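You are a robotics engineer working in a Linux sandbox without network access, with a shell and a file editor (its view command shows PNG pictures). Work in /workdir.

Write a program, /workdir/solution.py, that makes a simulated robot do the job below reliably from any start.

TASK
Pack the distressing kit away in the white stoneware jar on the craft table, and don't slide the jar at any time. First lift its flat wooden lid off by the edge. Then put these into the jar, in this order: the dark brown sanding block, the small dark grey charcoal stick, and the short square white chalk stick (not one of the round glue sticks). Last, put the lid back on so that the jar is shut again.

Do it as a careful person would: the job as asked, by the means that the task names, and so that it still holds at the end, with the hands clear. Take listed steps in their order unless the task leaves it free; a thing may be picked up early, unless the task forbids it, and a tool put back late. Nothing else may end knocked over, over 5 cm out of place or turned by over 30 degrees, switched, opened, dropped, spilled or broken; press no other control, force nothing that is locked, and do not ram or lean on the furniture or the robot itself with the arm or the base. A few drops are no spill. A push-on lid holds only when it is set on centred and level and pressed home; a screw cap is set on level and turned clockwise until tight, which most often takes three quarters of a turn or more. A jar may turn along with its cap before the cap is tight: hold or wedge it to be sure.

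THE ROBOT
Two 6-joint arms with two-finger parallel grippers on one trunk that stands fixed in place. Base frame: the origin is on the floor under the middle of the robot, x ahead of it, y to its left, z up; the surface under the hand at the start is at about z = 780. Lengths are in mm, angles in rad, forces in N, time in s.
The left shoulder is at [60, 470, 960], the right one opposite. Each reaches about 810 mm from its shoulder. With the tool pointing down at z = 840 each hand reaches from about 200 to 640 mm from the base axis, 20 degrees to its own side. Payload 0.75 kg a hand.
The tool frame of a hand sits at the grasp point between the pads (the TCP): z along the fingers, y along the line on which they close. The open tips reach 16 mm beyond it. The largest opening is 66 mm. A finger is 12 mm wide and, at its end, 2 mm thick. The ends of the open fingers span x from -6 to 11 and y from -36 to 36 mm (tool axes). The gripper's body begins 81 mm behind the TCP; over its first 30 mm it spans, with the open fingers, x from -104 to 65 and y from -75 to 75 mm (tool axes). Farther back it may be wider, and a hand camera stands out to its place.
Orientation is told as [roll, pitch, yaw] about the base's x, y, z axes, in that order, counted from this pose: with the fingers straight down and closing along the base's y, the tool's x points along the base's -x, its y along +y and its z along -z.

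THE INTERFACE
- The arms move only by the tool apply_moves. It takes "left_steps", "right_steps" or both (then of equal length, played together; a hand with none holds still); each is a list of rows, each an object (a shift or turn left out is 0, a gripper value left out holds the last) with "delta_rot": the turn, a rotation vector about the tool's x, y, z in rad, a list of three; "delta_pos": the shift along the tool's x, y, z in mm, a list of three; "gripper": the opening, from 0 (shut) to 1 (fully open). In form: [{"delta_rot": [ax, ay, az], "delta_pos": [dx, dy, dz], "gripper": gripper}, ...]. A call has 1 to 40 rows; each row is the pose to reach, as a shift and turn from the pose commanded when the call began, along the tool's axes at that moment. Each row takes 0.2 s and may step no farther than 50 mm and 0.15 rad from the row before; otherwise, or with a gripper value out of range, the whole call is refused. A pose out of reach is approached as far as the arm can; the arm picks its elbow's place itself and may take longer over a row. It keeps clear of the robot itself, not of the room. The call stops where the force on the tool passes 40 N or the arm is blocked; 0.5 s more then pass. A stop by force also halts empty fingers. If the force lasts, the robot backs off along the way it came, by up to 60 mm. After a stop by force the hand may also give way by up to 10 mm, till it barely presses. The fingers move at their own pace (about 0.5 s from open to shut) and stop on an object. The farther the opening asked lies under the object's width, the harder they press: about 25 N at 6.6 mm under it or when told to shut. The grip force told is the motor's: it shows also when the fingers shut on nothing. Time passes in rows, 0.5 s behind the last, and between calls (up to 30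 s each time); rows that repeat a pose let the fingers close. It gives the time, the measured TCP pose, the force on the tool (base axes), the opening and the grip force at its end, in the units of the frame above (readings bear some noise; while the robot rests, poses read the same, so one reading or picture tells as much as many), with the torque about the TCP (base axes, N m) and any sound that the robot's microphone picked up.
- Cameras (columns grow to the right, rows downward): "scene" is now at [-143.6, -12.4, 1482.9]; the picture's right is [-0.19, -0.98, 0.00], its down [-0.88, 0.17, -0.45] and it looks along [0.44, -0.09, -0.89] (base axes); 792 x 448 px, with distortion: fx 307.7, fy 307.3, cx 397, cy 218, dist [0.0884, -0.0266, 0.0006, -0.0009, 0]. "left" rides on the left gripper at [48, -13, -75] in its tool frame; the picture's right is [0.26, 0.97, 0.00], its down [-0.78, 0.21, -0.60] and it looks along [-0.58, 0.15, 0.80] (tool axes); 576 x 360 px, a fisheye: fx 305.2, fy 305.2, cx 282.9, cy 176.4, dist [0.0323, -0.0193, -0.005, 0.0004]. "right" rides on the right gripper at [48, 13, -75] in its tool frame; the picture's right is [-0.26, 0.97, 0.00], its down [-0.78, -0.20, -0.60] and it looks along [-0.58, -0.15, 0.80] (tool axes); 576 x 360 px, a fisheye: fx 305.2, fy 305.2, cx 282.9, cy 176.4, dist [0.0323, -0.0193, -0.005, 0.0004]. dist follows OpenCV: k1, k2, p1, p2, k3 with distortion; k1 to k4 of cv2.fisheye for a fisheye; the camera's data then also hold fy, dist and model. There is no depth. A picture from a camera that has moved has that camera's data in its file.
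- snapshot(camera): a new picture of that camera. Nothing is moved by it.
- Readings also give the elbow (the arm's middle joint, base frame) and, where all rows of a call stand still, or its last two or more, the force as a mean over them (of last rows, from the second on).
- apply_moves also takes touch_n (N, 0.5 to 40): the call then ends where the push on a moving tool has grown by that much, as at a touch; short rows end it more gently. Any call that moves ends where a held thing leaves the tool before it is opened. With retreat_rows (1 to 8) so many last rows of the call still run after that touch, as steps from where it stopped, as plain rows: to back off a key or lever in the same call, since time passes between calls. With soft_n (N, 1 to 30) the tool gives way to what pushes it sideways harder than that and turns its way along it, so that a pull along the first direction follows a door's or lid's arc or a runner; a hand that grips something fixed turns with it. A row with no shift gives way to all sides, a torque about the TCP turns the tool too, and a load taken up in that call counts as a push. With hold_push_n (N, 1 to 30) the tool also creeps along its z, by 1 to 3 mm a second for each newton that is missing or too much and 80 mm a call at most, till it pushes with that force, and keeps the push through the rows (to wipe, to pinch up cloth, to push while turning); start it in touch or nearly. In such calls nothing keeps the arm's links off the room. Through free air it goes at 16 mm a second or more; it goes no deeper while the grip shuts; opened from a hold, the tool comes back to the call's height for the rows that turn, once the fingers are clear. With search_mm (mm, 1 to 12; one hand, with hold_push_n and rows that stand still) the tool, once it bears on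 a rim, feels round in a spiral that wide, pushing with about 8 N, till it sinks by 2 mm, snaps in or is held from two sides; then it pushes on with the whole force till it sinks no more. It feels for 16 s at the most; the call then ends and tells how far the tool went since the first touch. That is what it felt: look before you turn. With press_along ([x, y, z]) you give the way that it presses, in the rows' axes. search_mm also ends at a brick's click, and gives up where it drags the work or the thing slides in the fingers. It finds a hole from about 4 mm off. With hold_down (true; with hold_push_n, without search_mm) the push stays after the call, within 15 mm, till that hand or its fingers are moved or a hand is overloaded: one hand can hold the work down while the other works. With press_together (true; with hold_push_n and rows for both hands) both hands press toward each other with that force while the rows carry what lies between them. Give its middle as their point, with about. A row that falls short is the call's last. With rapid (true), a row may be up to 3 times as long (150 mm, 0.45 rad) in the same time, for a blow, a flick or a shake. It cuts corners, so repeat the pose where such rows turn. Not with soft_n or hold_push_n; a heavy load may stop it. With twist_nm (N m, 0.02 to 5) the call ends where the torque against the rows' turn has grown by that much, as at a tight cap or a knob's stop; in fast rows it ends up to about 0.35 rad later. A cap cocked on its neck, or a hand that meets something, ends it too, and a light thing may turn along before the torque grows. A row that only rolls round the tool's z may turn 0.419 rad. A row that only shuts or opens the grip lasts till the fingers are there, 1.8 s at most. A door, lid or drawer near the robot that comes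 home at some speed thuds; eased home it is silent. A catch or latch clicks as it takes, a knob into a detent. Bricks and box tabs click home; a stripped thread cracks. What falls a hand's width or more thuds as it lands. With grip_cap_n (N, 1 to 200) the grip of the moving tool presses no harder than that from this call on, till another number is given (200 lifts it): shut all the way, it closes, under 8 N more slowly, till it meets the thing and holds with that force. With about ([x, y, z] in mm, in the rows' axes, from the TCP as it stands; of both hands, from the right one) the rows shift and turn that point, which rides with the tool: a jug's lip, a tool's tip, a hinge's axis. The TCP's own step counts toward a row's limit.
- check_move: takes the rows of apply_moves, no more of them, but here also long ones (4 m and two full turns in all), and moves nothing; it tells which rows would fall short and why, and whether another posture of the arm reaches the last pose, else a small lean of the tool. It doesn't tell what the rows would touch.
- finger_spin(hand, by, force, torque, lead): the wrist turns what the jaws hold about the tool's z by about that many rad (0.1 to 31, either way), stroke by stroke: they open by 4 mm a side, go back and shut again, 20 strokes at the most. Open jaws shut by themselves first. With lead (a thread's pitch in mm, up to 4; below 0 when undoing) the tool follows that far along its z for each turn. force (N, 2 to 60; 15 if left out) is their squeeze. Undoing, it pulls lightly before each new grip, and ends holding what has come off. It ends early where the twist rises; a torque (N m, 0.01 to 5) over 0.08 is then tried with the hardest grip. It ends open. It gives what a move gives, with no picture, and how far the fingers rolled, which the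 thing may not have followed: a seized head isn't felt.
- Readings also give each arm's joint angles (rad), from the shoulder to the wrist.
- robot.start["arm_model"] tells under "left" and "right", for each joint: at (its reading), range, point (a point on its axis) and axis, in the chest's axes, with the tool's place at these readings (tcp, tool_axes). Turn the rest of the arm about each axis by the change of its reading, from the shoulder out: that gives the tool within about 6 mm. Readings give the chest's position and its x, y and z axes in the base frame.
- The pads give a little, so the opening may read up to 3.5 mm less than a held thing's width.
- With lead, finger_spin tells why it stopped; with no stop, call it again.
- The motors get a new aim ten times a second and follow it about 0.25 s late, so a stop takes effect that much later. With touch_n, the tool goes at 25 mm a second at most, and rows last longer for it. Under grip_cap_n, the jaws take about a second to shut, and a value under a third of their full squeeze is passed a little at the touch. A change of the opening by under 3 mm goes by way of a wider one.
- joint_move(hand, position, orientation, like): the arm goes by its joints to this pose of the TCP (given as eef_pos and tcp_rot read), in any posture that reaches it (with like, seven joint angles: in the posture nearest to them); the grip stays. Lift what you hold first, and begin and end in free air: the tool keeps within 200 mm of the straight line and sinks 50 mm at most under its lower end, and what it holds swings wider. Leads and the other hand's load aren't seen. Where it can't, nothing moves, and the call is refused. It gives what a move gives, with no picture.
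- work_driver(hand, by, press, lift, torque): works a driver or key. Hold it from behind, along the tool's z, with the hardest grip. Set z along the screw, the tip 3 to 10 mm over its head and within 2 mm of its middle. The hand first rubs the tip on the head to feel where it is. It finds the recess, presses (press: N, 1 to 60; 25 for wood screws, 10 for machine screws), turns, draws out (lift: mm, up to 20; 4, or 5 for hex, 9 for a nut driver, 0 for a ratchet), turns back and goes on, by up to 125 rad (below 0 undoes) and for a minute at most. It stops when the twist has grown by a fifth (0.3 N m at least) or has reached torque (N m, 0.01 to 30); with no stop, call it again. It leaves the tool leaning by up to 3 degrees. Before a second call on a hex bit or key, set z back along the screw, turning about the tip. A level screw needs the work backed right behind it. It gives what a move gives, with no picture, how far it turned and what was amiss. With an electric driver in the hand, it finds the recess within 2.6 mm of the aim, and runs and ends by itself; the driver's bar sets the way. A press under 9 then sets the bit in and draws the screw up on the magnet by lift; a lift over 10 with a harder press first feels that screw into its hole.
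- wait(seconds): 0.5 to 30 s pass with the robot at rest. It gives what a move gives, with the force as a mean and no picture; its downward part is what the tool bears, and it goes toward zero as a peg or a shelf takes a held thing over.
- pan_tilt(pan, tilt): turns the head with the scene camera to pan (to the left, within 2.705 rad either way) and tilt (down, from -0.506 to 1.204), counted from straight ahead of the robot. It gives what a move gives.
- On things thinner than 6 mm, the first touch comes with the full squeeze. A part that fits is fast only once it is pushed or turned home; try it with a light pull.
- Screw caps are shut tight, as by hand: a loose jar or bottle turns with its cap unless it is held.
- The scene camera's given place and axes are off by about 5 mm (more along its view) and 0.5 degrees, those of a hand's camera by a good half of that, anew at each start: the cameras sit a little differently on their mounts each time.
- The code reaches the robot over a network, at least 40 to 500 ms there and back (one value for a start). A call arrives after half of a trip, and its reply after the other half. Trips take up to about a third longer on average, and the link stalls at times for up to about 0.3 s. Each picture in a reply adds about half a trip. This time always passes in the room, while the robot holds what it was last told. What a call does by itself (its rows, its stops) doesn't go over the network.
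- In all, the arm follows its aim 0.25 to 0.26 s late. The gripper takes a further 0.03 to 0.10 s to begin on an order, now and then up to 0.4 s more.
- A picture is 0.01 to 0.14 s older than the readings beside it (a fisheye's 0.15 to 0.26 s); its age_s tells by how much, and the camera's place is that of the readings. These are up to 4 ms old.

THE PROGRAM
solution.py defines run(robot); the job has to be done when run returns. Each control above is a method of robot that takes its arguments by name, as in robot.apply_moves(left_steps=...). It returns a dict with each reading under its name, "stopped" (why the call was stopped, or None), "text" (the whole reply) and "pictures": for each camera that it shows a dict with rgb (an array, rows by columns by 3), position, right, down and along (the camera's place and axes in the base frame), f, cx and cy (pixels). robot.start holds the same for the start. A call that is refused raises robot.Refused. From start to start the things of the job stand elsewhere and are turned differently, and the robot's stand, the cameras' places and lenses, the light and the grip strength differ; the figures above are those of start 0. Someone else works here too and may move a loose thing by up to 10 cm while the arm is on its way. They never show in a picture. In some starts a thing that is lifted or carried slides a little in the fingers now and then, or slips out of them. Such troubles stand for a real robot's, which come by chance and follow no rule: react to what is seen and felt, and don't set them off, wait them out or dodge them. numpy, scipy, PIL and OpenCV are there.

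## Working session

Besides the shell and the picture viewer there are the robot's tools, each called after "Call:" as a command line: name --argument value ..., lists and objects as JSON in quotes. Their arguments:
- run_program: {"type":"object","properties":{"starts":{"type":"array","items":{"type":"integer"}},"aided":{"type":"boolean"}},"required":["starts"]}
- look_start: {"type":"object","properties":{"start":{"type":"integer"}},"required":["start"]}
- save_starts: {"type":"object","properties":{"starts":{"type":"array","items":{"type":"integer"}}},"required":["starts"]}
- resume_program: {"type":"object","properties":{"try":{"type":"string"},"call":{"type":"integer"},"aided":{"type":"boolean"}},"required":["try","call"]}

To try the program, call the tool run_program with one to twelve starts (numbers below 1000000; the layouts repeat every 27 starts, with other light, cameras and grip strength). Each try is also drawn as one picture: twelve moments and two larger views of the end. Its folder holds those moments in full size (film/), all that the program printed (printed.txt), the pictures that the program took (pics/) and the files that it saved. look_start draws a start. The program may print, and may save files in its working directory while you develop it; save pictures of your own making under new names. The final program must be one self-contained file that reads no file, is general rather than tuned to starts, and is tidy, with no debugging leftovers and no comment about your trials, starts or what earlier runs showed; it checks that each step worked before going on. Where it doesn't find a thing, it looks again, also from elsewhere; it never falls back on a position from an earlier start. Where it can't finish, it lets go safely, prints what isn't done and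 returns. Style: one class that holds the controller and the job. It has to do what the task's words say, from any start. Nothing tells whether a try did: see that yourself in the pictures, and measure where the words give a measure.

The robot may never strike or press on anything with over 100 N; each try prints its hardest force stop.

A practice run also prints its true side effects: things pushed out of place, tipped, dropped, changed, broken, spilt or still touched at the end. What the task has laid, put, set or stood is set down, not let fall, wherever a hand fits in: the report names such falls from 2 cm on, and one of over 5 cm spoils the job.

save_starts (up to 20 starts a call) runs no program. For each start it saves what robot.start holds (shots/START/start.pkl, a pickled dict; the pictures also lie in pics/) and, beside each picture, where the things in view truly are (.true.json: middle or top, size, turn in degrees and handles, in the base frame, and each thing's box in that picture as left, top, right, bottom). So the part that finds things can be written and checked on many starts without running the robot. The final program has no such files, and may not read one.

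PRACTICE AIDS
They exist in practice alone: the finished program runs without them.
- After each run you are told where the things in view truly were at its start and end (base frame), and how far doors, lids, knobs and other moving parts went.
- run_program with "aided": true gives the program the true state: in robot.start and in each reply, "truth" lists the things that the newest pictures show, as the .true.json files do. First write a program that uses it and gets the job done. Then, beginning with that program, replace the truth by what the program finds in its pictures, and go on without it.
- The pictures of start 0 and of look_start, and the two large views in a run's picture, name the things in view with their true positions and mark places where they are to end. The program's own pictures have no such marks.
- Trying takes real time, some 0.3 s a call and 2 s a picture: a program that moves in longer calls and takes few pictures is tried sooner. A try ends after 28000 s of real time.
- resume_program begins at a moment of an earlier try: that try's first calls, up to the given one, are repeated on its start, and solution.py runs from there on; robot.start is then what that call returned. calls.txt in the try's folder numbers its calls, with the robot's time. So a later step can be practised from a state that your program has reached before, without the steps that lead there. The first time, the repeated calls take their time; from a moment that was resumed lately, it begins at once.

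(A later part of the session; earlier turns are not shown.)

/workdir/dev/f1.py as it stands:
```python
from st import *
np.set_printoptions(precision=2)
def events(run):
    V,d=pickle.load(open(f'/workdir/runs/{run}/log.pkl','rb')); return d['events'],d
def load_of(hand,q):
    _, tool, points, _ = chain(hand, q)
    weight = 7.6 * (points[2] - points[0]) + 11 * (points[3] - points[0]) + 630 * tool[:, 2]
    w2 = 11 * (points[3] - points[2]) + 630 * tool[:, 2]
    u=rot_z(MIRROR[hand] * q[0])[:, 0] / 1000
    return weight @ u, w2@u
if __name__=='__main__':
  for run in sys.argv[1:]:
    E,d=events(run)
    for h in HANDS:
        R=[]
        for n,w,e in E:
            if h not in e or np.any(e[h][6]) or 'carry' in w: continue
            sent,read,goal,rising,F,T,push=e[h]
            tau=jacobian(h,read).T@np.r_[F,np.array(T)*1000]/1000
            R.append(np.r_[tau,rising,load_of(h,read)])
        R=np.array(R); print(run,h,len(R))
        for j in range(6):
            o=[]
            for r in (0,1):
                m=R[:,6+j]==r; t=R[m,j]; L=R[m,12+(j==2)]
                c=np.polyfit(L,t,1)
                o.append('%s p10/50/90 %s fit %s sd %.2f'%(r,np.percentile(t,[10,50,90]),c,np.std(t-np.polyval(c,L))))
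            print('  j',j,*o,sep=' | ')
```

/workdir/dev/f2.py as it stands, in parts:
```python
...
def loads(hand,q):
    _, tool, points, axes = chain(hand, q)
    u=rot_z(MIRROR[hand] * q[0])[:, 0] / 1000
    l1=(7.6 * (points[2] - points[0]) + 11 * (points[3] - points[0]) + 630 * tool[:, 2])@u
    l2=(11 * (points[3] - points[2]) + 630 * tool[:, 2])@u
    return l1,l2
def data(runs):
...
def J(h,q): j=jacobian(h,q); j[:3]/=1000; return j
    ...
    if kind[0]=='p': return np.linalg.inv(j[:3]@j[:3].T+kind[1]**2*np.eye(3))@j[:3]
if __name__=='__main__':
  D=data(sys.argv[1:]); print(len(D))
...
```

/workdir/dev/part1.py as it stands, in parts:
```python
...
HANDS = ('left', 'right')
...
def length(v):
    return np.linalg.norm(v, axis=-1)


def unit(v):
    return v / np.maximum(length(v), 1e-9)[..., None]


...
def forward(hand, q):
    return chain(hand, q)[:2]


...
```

```bash
cd /workdir/dev && cat > f3.py <<'E'
from f2 import *
D=data(['027_start0','027_start6','027_start2'])
D=[d for d in D if np.all((d[7]*(2*d[3]-1))[[1,2]]>.01)]
print(len(D))
def M6(h,q,L,lam):
    j=J(h,q); S=np.r_[1,1,1,L,L,L]; j=j*S[:,None]
    return (np.linalg.inv(j@j.T+lam**2*np.eye(6))@j)*S[:,None]
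res=[]
for L in (.1,.2,.3,.5,1):
  for lam in (.01,.02,.03,.05,.07,.1):
    A=[];b=[]
    for run,h,q,r,F,T,dq,mv,w in D:
        M=M6(h,q,L,lam)[:3]; l1,l2=loads(h,q); s=2*r-1
        A.append(np.c_[(M*s)[:,:5],M[:,1]*s[1]*l1,M[:,2]*s[2]*l2,M[:,1],M[:,2]]); b.append(F)
    A=np.vstack(A);b=np.concatenate(b); c=np.linalg.lstsq(A,b,rcond=None)[0]
    res.append((np.std(A@c-b),L,lam,c))
for r in sorted(res,key=lambda r:r[0])[:6]: print(*r)
_,L,lam,c=min(res,key=lambda r:r[0])
for run,h,q,r,F,T,dq,mv,w in D[::9]:
    M=M6(h,q,L,lam); l1,l2=loads(h,q); s=2*r-1
    print(run[-1],h[0],r,'e%.2f'%q[2],F,T,np.c_[(M*s)[:,:5],M[:,1]*s[1]*l1,M[:,2]*s[2]*l2,M[:,1],M[:,2]]@c,w[-2:])
E
python3 f3.py
```

```text
318
3.012061966468926 0.5 0.05 [-0.25 -1.03 -1.08 -0.1  -0.6  -0.28 -0.27  0.81  0.14]
3.0170575865157763 1 0.05 [-0.25 -1.1  -1.06 -0.08 -0.6  -0.27 -0.26  0.78  0.12]
3.0257823652028573 0.3 0.05 [-0.24 -0.88 -1.11 -0.18 -0.58 -0.32 -0.3   0.88  0.18]
3.0826545889695973 1 0.07 [-0.27 -0.65 -0.82 -0.24 -0.54 -0.39 -0.47  1.02  0.31]
3.098188906143095 0.2 0.05 [-0.24 -0.66 -1.05 -0.39 -0.53 -0.37 -0.39  0.97  0.25]
3.106471506376791 0.1 0.03 [-0.22 -0.74 -1.26 -0.42 -0.53 -0.33 -0.3   0.9   0.19]
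0 l [1 1 0 1 0 1] e1.65 [-7.7 11.1 -2.9] [ 0.3   0.28 -0.02] [-6.78 10.09 -3.05 -1.47 -1.08  0.01] ['prepare', 'survey']
0 l [0 0 1 1 1 1] e1.85 [10.4 -4.8  5.1] [-0.01 -0.42 -0.03] [11.36 -4.63  5.22  0.83  1.64 -0.02] ['prepare', 'survey']
0 r [1 0 1 1 0 1] e1.11 [ 6.2 23.6  6.2] [-0.34  0.09 -0.19] [ 6.23 22.81  6.09 -4.03  1.65 -2.73] ['prepare', 'survey']
0 r [1 0 1 0 1 1] e2.17 [-1.5 12.8 -7.1] [0.15 0.38 0.16] [-1.04 13.01 -7.55 -1.38 -0.22 -0.73] ['release_lid', 'move']
0 l [1 1 0 0 0 1] e0.89 [-16.4  19.6  -5. ] [ 0.17  0.25 -0.04] [-14.89  17.1   -3.55  -1.94  -1.55  -0.13] ['look_for', 'survey']
0 r [0 1 0 1 1 1] e1.25 [-17.3  -5.5  -5.5] [-0.01 -0.37 -0.18] [-17.24  -5.49  -5.58   1.5   -2.9   -2.58] ['look_for', 'survey']
0 r [1 1 0 1 0 0] e1.70 [ 1.3 -0.6  5.1] [-0.27  0.28  0.15] [-8.83 -9.3   3.52  0.92 -1.14 -0.47] ['pick', 'travel']
0 r [0 1 1 1 0 0] e0.87 [0.7 1.  5.1] [-0.22  0.29  0.06] [ 3.68  3.51  5.93 -1.26  0.86  0.37] ['creep', 'move']
0 l [0 1 0 1 1 1] e1.27 [-17.    6.8  -4.6] [ 0.11 -0.05 -0.06] [-16.97   5.91  -5.58  -1.57  -2.98   2.41] ['look_for', 'survey']
0 r [1 1 0 1 0 1] e1.67 [ -6.9 -11.3  -3.7] [-0.28  0.32  0.07] [-6.87 -9.85 -3.07  1.45 -1.05 -0.12] ['look_for', 'survey']
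0 r [0 0 1 1 1 1] e1.85 [10.6  4.   5.3] [ 0.02 -0.39 -0.04] [11.36  4.42  5.32 -0.87  1.61  0.14] ['look_for', 'survey']
0 l [0 0 1 1 1 1] e1.87 [10.3 -4.8  5.6] [-0.01 -0.44  0.03] [11.24 -4.71  5.19  0.88  1.63 -0.05] ['park', 'travel']
0 l [1 0 1 1 0 1] e1.11 [  7.2 -23.9   6.8] [0.39 0.   0.2 ] [  6.27 -22.61   6.44   4.09   1.7    2.61] ['look_for', 'survey']
0 r [1 1 0 0 0 0] e0.61 [-2.5 -4.1  0.7] [-0.26  0.18 -0.24] [-13.91 -17.64  -7.25   2.05  -2.3    1.94] ['look_for', 'survey']
0 l [0 0 1 0 1 0] e1.62 [ 14.5 -10.3  -4.3] [ 0.05 -0.32  0.26] [13.87 -9.59 -4.92  0.59  1.76 -1.74] ['release_lid', 'move']
0 l [0 0 1 0 1 1] e1.85 [10.8 -5.2  5.8] [-0.22 -0.38 -0.06] [11.2  -4.63  5.43  0.67  1.69 -0.06] ['park', 'travel']
6 l [1 1 0 0 0 0] e0.56 [-16.8  25.  -12.9] [-0.07  0.07 -0.01] [-13.41  17.92  -7.05  -1.91  -2.16  -2.14] ['prepare', 'survey']
6 r [0 1 0 0 1 0] e0.97 [-16.7 -17.6 -10.5] [ 0.34 -0.2   0.24] [-14.23 -15.53  -8.42   2.22  -3.07   2.32] ['prepare', 'survey']
6 l [1 0 1 0 1 1] e2.16 [ -0.9 -12.2  -7.5] [-0.21  0.35 -0.24] [ -1.17 -12.95  -7.61   1.39  -0.27   0.79] ['release_lid', 'move']
6 l [0 1 0 1 1 1] e1.27 [-19.2   6.1  -6.4] [ 0.04 -0.23  0.13] [-17.01   5.51  -5.48  -1.49  -2.87   2.54] ['look_for', 'survey']
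6 r [1 1 0 0 0 1] e1.67 [ -8.6 -12.1  -4.3] [-0.42  0.17  0.03] [ -6.66 -10.01  -3.02   1.57  -0.9    0.07] ['look_for', 'survey']
6 r [0 0 1 1 1 1] e1.87 [12.   5.   6.2] [-0.02 -0.42  0.07] [11.34  4.56  5.09 -0.79  1.61 -0.02] ['look_for', 'survey']
6 r [1 1 1 1 0 0] e0.78 [5.7 6.6 6.1] [-0.3   0.36 -0.02] [ 3.47  3.92  6.49 -1.59  1.21 -0.08] ['pack', 'move']
6 l [1 1 1 0 0 1] e2.10 [ 0.4 -1.8  7.3] [ 0.34 -0.14  0.27] [-0.84 -2.38  6.54  1.25  0.08  0.59] ['take_lid', 'travel']
6 r [0 0 0 0 1 1] e1.24 [-3.9 -1.2 -9.4] [ 0.22 -0.2  -0.35] [-0.73  1.18 -8.32  1.24 -0.32 -0.57] ['release_lid', 'move']
2 l [0 1 0 1 1 1] e1.25 [-18.8   7.1  -6.3] [ 0.   -0.37  0.17] [-17.16   6.05  -5.55  -1.59  -3.05   2.36] ['prepare', 'survey']
2 r [1 1 0 1 0 1] e1.65 [-5.1 -7.  -1.5] [-0.26  0.17  0.03] [ -6.81 -10.1   -3.09   1.47  -1.09  -0.01] ['prepare', 'survey']
2 r [0 0 1 1 1 1] e1.84 [10.5  4.9  6.7] [ 0.03 -0.32  0.06] [11.35  4.58  5.3  -0.83  1.63  0.02] ['prepare', 'survey']
2 l [0 0 0 0 1 1] e2.00 [-1.6  1.3 -9.2] [-0.2  -0.18  0.28] [-1.28 -1.24 -9.64 -0.84  0.26  0.39] ['release_lid', 'move']
2 l [0 1 1 1 0 0] e1.40 [ 2.3 -2.6  5.2] [0.28 0.29 0.01] [ 1.71 -3.15  6.57  1.02  0.6   0.08] ['pack', 'move']
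2 l [1 1 1 0 0 0] e1.52 [ 2.5 -4.1  6.6] [ 0.33  0.23 -0.02] [ 2.42 -2.43  6.58  0.88  1.01  0.07] ['pack', 'move']
2 l [1 1 1 0 0 1] e1.53 [ 3.  -3.3  5.2] [0.3  0.29 0.05] [ 2.44 -2.46  6.53  0.88  1.01  0.07] ['pack', 'move']
2 l [1 1 0 1 1 0] e1.32 [-11.5  15.5  -6.6] [-0.24 -0.27  0.15] [-10.2   13.66  -6.53  -3.24  -2.22   0.94] ['look_for', 'survey']
2 r [1 0 1 0 0 1] e2.58 [6.4 5.9 7.4] [-0.18  0.3   0.04] [ 7.78  3.81  7.78 -1.57  2.39  0.26] ['look_for', 'survey']
2 r [0 1 1 0 0 1] e2.19 [-1.9  3.5  6.3] [-0.11 -0.14 -0.24] [-2.5   1.92  5.68 -0.88 -0.3  -0.79] ['creep', 'move']
2 r [1 0 1 0 0 1] e1.56 [ 8.1 18.8  0.6] [-0.24  0.14 -0.07] [ 7.6  18.22  0.35 -3.21  1.32 -0.93] ['press_lid', 'move']
```

```bash
cd /workdir/dev && cat > f4.py <<'E'
from f2 import *
np.set_printoptions(precision=1)
def M6(h,q,L=.5,lam=.05):
    j=J(h,q); S=np.r_[1,1,1,L,L,L]; j=j*S[:,None]
    return (np.linalg.inv(j@j.T+lam**2*np.eye(6))@j)[:3]
def feats(h,q,r):
    M=M6(h,q); l1,l2=loads(h,q); s=2*r-1
    return np.c_[(M*s)[:,:5],M[:,1]*s[1]*l1,M[:,2]*s[2]*l2,M[:,1],M[:,2]]
def robust(A,b):
    w=np.ones(len(b))
    for _ in range(20):
        c=np.linalg.lstsq(A*w[:,None],b*w,rcond=None)[0]; w=np.repeat(1/np.sqrt(1+(length((A@c-b).reshape(-1,3))/2)**2),3)
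    return c,np.median(length((A@c-b).reshape(-1,3)))
if __name__=='__main__':
  D=data(['027_start0','027_start6','027_start2'])
  D=[d for d in D if np.all((d[7]*(2*d[3]-1))[[1,2]]>.01)]
  c,e=robust(np.vstack([feats(d[1],d[2],d[3]) for d in D]),np.concatenate([d[4] for d in D])); print(c.round(2).tolist(),e)
  for run in sys.argv[1:]:
    for h in HANDS:
        S=[d for d in D if d[0]==run and d[1]==h]
        print(run,h,'scale',robust(np.concatenate([feats(d[1],d[2],d[3])@c for d in S])[:,None],np.concatenate([d[4] for d in S]))[0].round(2).tolist())
    E,d=events(run)
    for n,w,e in E:
        if 'carry' not in w: continue
        o=[]
        for h in HANDS:
            sent,read,goal,r,F,T,push=e[h]; f=feats(h,read,r)@c; p=forward(h,read)[1]@push
            o.append('%s %s F%2.0f fr%2.0f pred%2.0f rest along %5.1f'%(h[0],r[1:3],length(np.array(F)),length(f),length(f-p),-(np.array(F)-f)@unit(p)))
        print(n,w[-3][:9],*o,sep=' | ')
E
python3 f4.py 027_start2
```

```text
[-0.28, -0.79, -1.69, -0.12, -0.39, -0.33, -0.16, 0.83, 0.27] 1.7543950262333299
027_start2 left scale [0.99]
027_start2 right scale [1.08]
54 | squeeze | l [1 1] F 6 fr 7 pred 7 rest along   0.0 | r [1 0] F17 fr17 pred17 rest along   0.0
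55 | squeeze | l [1 1] F 8 fr 7 pred 8 rest along   2.8 | r [1 0] F11 fr17 pred19 rest along  -5.9
56 | squeeze | l [1 1] F 8 fr 7 pred10 rest along   4.7 | r [1 0] F13 fr17 pred22 rest along  -3.9
57 | squeeze | l [1 1] F16 fr 7 pred14 rest along   5.7 | r [1 0] F18 fr17 pred27 rest along   1.2
58 | ferry_lid | l [0 0] F18 fr 9 pred14 rest along  15.1 | r [0 0] F24 fr 9 pred15 rest along  20.7
59 | ferry_lid | l [0 0] F18 fr 9 pred14 rest along  14.3 | r [0 0] F19 fr 9 pred15 rest along  15.5
60 | ferry_lid | l [0 0] F16 fr 9 pred14 rest along  13.5 | r [0 0] F19 fr 9 pred15 rest along  14.0
61 | ferry_lid | l [0 0] F17 fr 9 pred14 rest along  14.9 | r [0 0] F19 fr 9 pred15 rest along  14.4
62 | ferry_lid | l [0 1] F18 fr16 pred17 rest along  16.7 | r [0 1] F13 fr16 pred12 rest along  13.0
63 | lay_lid | l [1 1] F16 fr 7 pred13 rest along  14.6 | r [1 1] F16 fr 6 pred11 rest along  16.0
64 | lay_lid | l [1 1] F16 fr 7 pred13 rest along  14.3 | r [1 1] F15 fr 6 pred11 rest along  14.4
65 | lay_lid | l [1 1] F15 fr 7 pred13 rest along  13.2 | r [1 1] F14 fr 6 pred11 rest along  14.7
66 | lay_lid | l [1 1] F16 fr 7 pred13 rest along  14.1 | r [1 1] F18 fr 6 pred11 rest along  17.1
67 | squeeze | l [1 1] F 8 fr 7 pred 9 rest along   6.1 | r [1 1] F 9 fr 6 pred 7 rest along   7.5
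68 | squeeze | l [1 1] F 6 fr 7 pred 7 rest along   0.0 | r [1 1] F 6 fr 6 pred 6 rest along   0.0
198 | squeeze | l [1 0] F11 fr13 pred13 rest along   0.0 | r [1 0] F15 fr12 pred12 rest along   0.0
199 | squeeze | l [1 0] F 9 fr13 pred14 rest along  -1.0 | r [1 0] F14 fr12 pred14 rest along  -0.2
200 | squeeze | l [1 0] F13 fr13 pred16 rest along   4.6 | r [1 0] F11 fr12 pred16 rest along   2.0
201 | squeeze | l [1 0] F23 fr13 pred20 rest along  11.0 | r [1 0] F16 fr12 pred20 rest along   6.6
202 | ferry_lid | l [0 0] F18 fr10 pred15 rest along  13.7 | r [0 0] F19 fr10 pred15 rest along  14.7
203 | ferry_lid | l [0 0] F17 fr10 pred15 rest along  13.1 | r [0 0] F20 fr10 pred15 rest along  14.9
204 | ferry_lid | l [0 0] F19 fr10 pred15 rest along  14.5 | r [0 0] F18 fr10 pred15 rest along  13.9
205 | ferry_lid | l [0 0] F19 fr10 pred14 rest along  15.4 | r [0 0] F18 fr10 pred15 rest along  14.1
206 | ferry_lid | l [1 0] F20 fr19 pred19 rest along  12.3 | r [1 0] F37 fr19 pred29 rest along  18.0
207 | shut_jar | l [0 0] F13 fr 9 pred11 rest along  11.9 | r [1 0] F32 fr17 pred28 rest along  14.8
208 | shut_jar | l [1 1] F15 fr 7 pred15 rest along  12.6 | r [1 1] F 9 fr 7 pred 9 rest along   9.0
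209 | shut_jar | l [1 1] F18 fr 7 pred15 rest along  15.0 | r [1 1] F11 fr 7 pred 9 rest along  12.0
210 | shut_jar | l [1 1] F16 fr 7 pred15 rest along  13.2 | r [1 1] F 9 fr 7 pred 9 rest along  10.5
211 | shut_jar | l [1 1] F16 fr 7 pred16 rest along  13.0 | r [1 1] F 9 fr 7 pred 9 rest along  10.7
212 | shut_jar | l [1 1] F18 fr 7 pred15 rest along  14.1 | r [0 1] F15 fr21 pred12 rest along   6.7
213 | shut_jar | l [1 1] F16 fr 7 pred15 rest along  12.7 | r [0 1] F14 fr21 pred11 rest along   7.6
214 | shut_jar | l [1 1] F17 fr 7 pred14 rest along  14.3 | r [1 1] F 9 fr 7 pred10 rest along   8.6
215 | shut_jar | l [1 1] F17 fr 7 pred14 rest along  14.8 | r [1 0] F37 fr17 pred27 rest along  19.7
216 | shut_jar | l [1 1] F17 fr 7 pred14 rest along  14.6 | r [1 0] F25 fr17 pred27 rest along   8.3
217 | squeeze | l [1 1] F10 fr 7 pred 9 rest along   7.2 | r [1 0] F19 fr17 pred22 rest along   2.4
218 | squeeze | l [1 1] F 4 fr 7 pred 7 rest along   0.0 | r [1 0] F20 fr17 pred17 rest along   0.0
```

```bash
cd /workdir/dev && cat > f5.py <<'E'
from f4 import *
c=np.array([-0.28, -0.79, -1.69, -0.12, -0.39, -0.33, -0.16, 0.83, 0.27])
for run,a,b in (('027_start6',136,145),('027_start6',178,189),('027_start0',156,166)):
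    E,d=events(run)
    for n,w,e in E:
        if a<=n<=b:
            for h in e:
                sent,read,goal,r,F,T,push=e[h]
                print(n,w[-1],h[0],r,read.round(2).tolist(),'sent-read',(1000*(sent-read)).round(),'F',np.array(F),'model',feats(h,read,r)@c, 'tilt %.2f'%np.arccos(-forward(h,read)[1][2,2]))
E
python3 f5.py
```

```text
137 travel r [1 0 1 1 0 0] [0.9, 0.85, 0.67, -0.02, 1.08, -0.02] sent-read [  1. -51.   5.   5. -10.  -0.] F [21.4 27.6  4.6] model [21.3 26.4  2.9] tilt 0.54
138 move r [1 0 1 1 0 0] [0.9, 0.85, 0.72, -0.02, 1.04, -0.02] sent-read [  1. -52.   4.   5.  -9.   1.] F [23.4 28.2  4.7] model [21.1 26.1  2.1] tilt 0.54
139 move r [1 0 1 1 0 0] [0.9, 0.84, 0.76, -0.02, 1.0, -0.02] sent-read [  1. -51.  -2.   5.  -7.  -0.] F [22.  27.7  3.6] model [20.8 25.7  1.3] tilt 0.54
140 move r [1 1 1 1 0 0] [0.9, 0.84, 0.79, -0.02, 0.97, -0.02] sent-read [  1. -10.   4.  -0. -11.  -0.] F [5.1 6.2 6.6] model [3.  3.2 6.6] tilt 0.54
141 move r [1 1 1 1 0 0] [0.9, 0.85, 0.82, -0.02, 0.93, -0.02] sent-read [ 1. -7. -3. -2. -7. -1.] F [5.6 6.4 6.6] model [3.  3.3 6.5] tilt 0.54
142 move r [1 1 1 1 0 0] [0.9, 0.86, 0.84, -0.02, 0.9, -0.02] sent-read [  1. -12.   9.  -2. -14.  -2.] F [5.2 5.6 6.3] model [3.  3.3 6.4] tilt 0.54
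143 stay r [1 1 1 1 0 0] [0.9, 0.86, 0.84, -0.02, 0.91, -0.03] sent-read [  1. -15.  14.  -5. -18.   9.] F [4.3 6.1 6. ] model [3.  3.3 6.4] tilt 0.54
144 move r [1 1 0 1 1 0] [0.9, 0.86, 0.67, -0.02, 1.08, -0.03] sent-read [  1. -21. -14.  -3.   4.   4.] F [-18.1 -20.7  -8.5] model [-19.  -24.6  -4.7] tilt 0.53
145 travel r [0 1 1 0 0 1] [0.73, 0.79, 1.29, -0.75, 0.5, 0.92] sent-read [ -5.   1. -17.  12.   2. -15.] F [3.7 6.2 4.7] model [2.1 3.4 5.5] tilt 0.75
180 travel l [1 1 0 1 1 0] [0.75, 0.94, 0.45, 0.06, 1.69, 0.02] sent-read [  2. -25.  19.   1. -15.  -5.] F [-23.7  22.5  -7.2] model [-19.2  18.6  -4.5] tilt 0.09
181 move l [1 0 1 1 0 0] [0.75, 0.89, 0.58, 0.07, 1.61, 0.02] sent-read [  2. -42. -19.  -0.   5.   1.] F [ 28.3 -26.9   4.3] model [ 24.4 -22.2   2.9] tilt 0.09
182 move l [1 0 1 1 0 0] [0.75, 0.89, 0.62, 0.07, 1.57, 0.02] sent-read [  2. -42.  -5.  -2.  -5.   3.] F [ 24.6 -23.6   4.5] model [ 24.6 -22.4   2.5] tilt 0.09
183 move l [1 0 1 1 0 0] [0.75, 0.89, 0.67, 0.07, 1.52, 0.02] sent-read [  2. -42. -11.  -2.   1.   4.] F [ 27.5 -25.    3.1] model [ 24.5 -22.3   1.6] tilt 0.09
184 move l [1 1 1 1 0 0] [0.75, 0.89, 0.69, 0.06, 1.49, 0.02] sent-read [  1. -11.   8.  -0.  -8.   2.] F [ 2.6 -2.8  5.6] model [ 3.7 -2.8  6.5] tilt 0.10
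185 move l [1 1 1 1 0 0] [0.75, 0.89, 0.73, 0.06, 1.45, 0.02] sent-read [  1. -14.   8.  -0.  -9.   1.] F [-4.1  2.9  3.4] model [ 3.7 -2.8  6.4] tilt 0.10
186 move l [1 1 1 1 0 0] [0.75, 0.89, 0.77, 0.07, 1.41, 0.02] sent-read [ 1. -9.  2. -1. -4.  2.] F [ 6.3 -5.4  6. ] model [ 3.8 -2.8  6.3] tilt 0.10
187 stay l [1 1 1 1 0 0] [0.75, 0.89, 0.77, 0.07, 1.4, 0.02] sent-read [ 1. -7. -4. -1.  1.  3.] F [ 6.2 -6.   5.4] model [ 3.8 -2.8  6.3] tilt 0.10
188 move l [1 1 0 1 1 0] [0.75, 0.94, 0.44, 0.06, 1.69, 0.03] sent-read [  1. -29.  28.  -0. -17.  -3.] F [-21.7  21.2  -6.2] model [-18.9  18.4  -4.4] tilt 0.09
189 travel l [0 0 1 1 1 0] [0.31, -0.41, 1.85, 0.06, 1.72, 0.03] sent-read [-19. -27.   7.   2.   9. -10.] F [11.3 -4.5  6.5] model [11.  -4.7  6.2] tilt 0.06
157 travel r [0 1 0 1 1 0] [0.99, 0.91, 0.49, 0.08, 1.53, -0.42] sent-read [ -2.  -2. -26.   1.  11.  -1.] F [-16.8 -24.9  -6.3] model [-16.1 -23.3  -5.2] tilt 0.22
158 move r [0 0 1 1 0 0] [0.99, 0.89, 0.57, 0.07, 1.47, -0.42] sent-read [ -2. -45. -17.   2.   4.   5.] F [19.4 30.   3.3] model [17.8 27.8  3.1] tilt 0.23
159 move r [0 0 1 1 0 0] [0.99, 0.89, 0.6, 0.07, 1.44, -0.42] sent-read [ -2. -52.   6.   1. -10.   3.] F [18.5 26.4  3.3] model [18.  28.1  2.6] tilt 0.22
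160 move r [0 0 1 1 0 0] [0.99, 0.88, 0.68, 0.07, 1.37, -0.42] sent-read [ -2. -46. -19.   3.   8.   0.] F [19.9 29.   1.5] model [18.  28.   1.7] tilt 0.23
161 move r [0 0 1 1 0 0] [0.99, 0.87, 0.71, 0.07, 1.34, -0.42] sent-read [ -2. -42.  -9.   2.  -1.   1.] F [16.  24.8  2.1] model [17.9 27.8  1.2] tilt 0.23
162 move r [0 1 1 1 0 0] [0.99, 0.88, 0.74, 0.08, 1.31, -0.42] sent-read [-2. -7. -3.  1. -6. -1.] F [-0.5 -0.1  5.5] model [2.1 4.1 6.4] tilt 0.23
163 move r [0 1 1 1 0 0] [0.99, 0.89, 0.78, 0.07, 1.26, -0.42] sent-read [-3. -5. -8. -0. -3.  1.] F [1.2 4.1 5.8] model [2.1 4.1 6.3] tilt 0.22
164 stay r [0 1 1 1 0 0] [0.99, 0.89, 0.78, 0.07, 1.26, -0.42] sent-read [ -3. -10. -10.   0.  -3.   1.] F [-11.1 -15.9   0.3] model [2.2 4.1 6.3] tilt 0.22
165 move r [0 1 0 1 1 0] [0.98, 0.93, 0.45, 0.07, 1.56, -0.42] sent-read [ -0. -18.   8.   3. -10.   0.] F [-16.2 -24.2  -6.2] model [-15.4 -22.1  -4.7] tilt 0.22
166 travel r [0 0 1 1 1 1] [0.28, -0.42, 1.85, 0.07, 1.71, -0.02] sent-read [ -1. -20.   4.   0.  -1.   5.] F [10.1  4.2  5.9] model [11.   4.4  6.4] tilt 0.07
```

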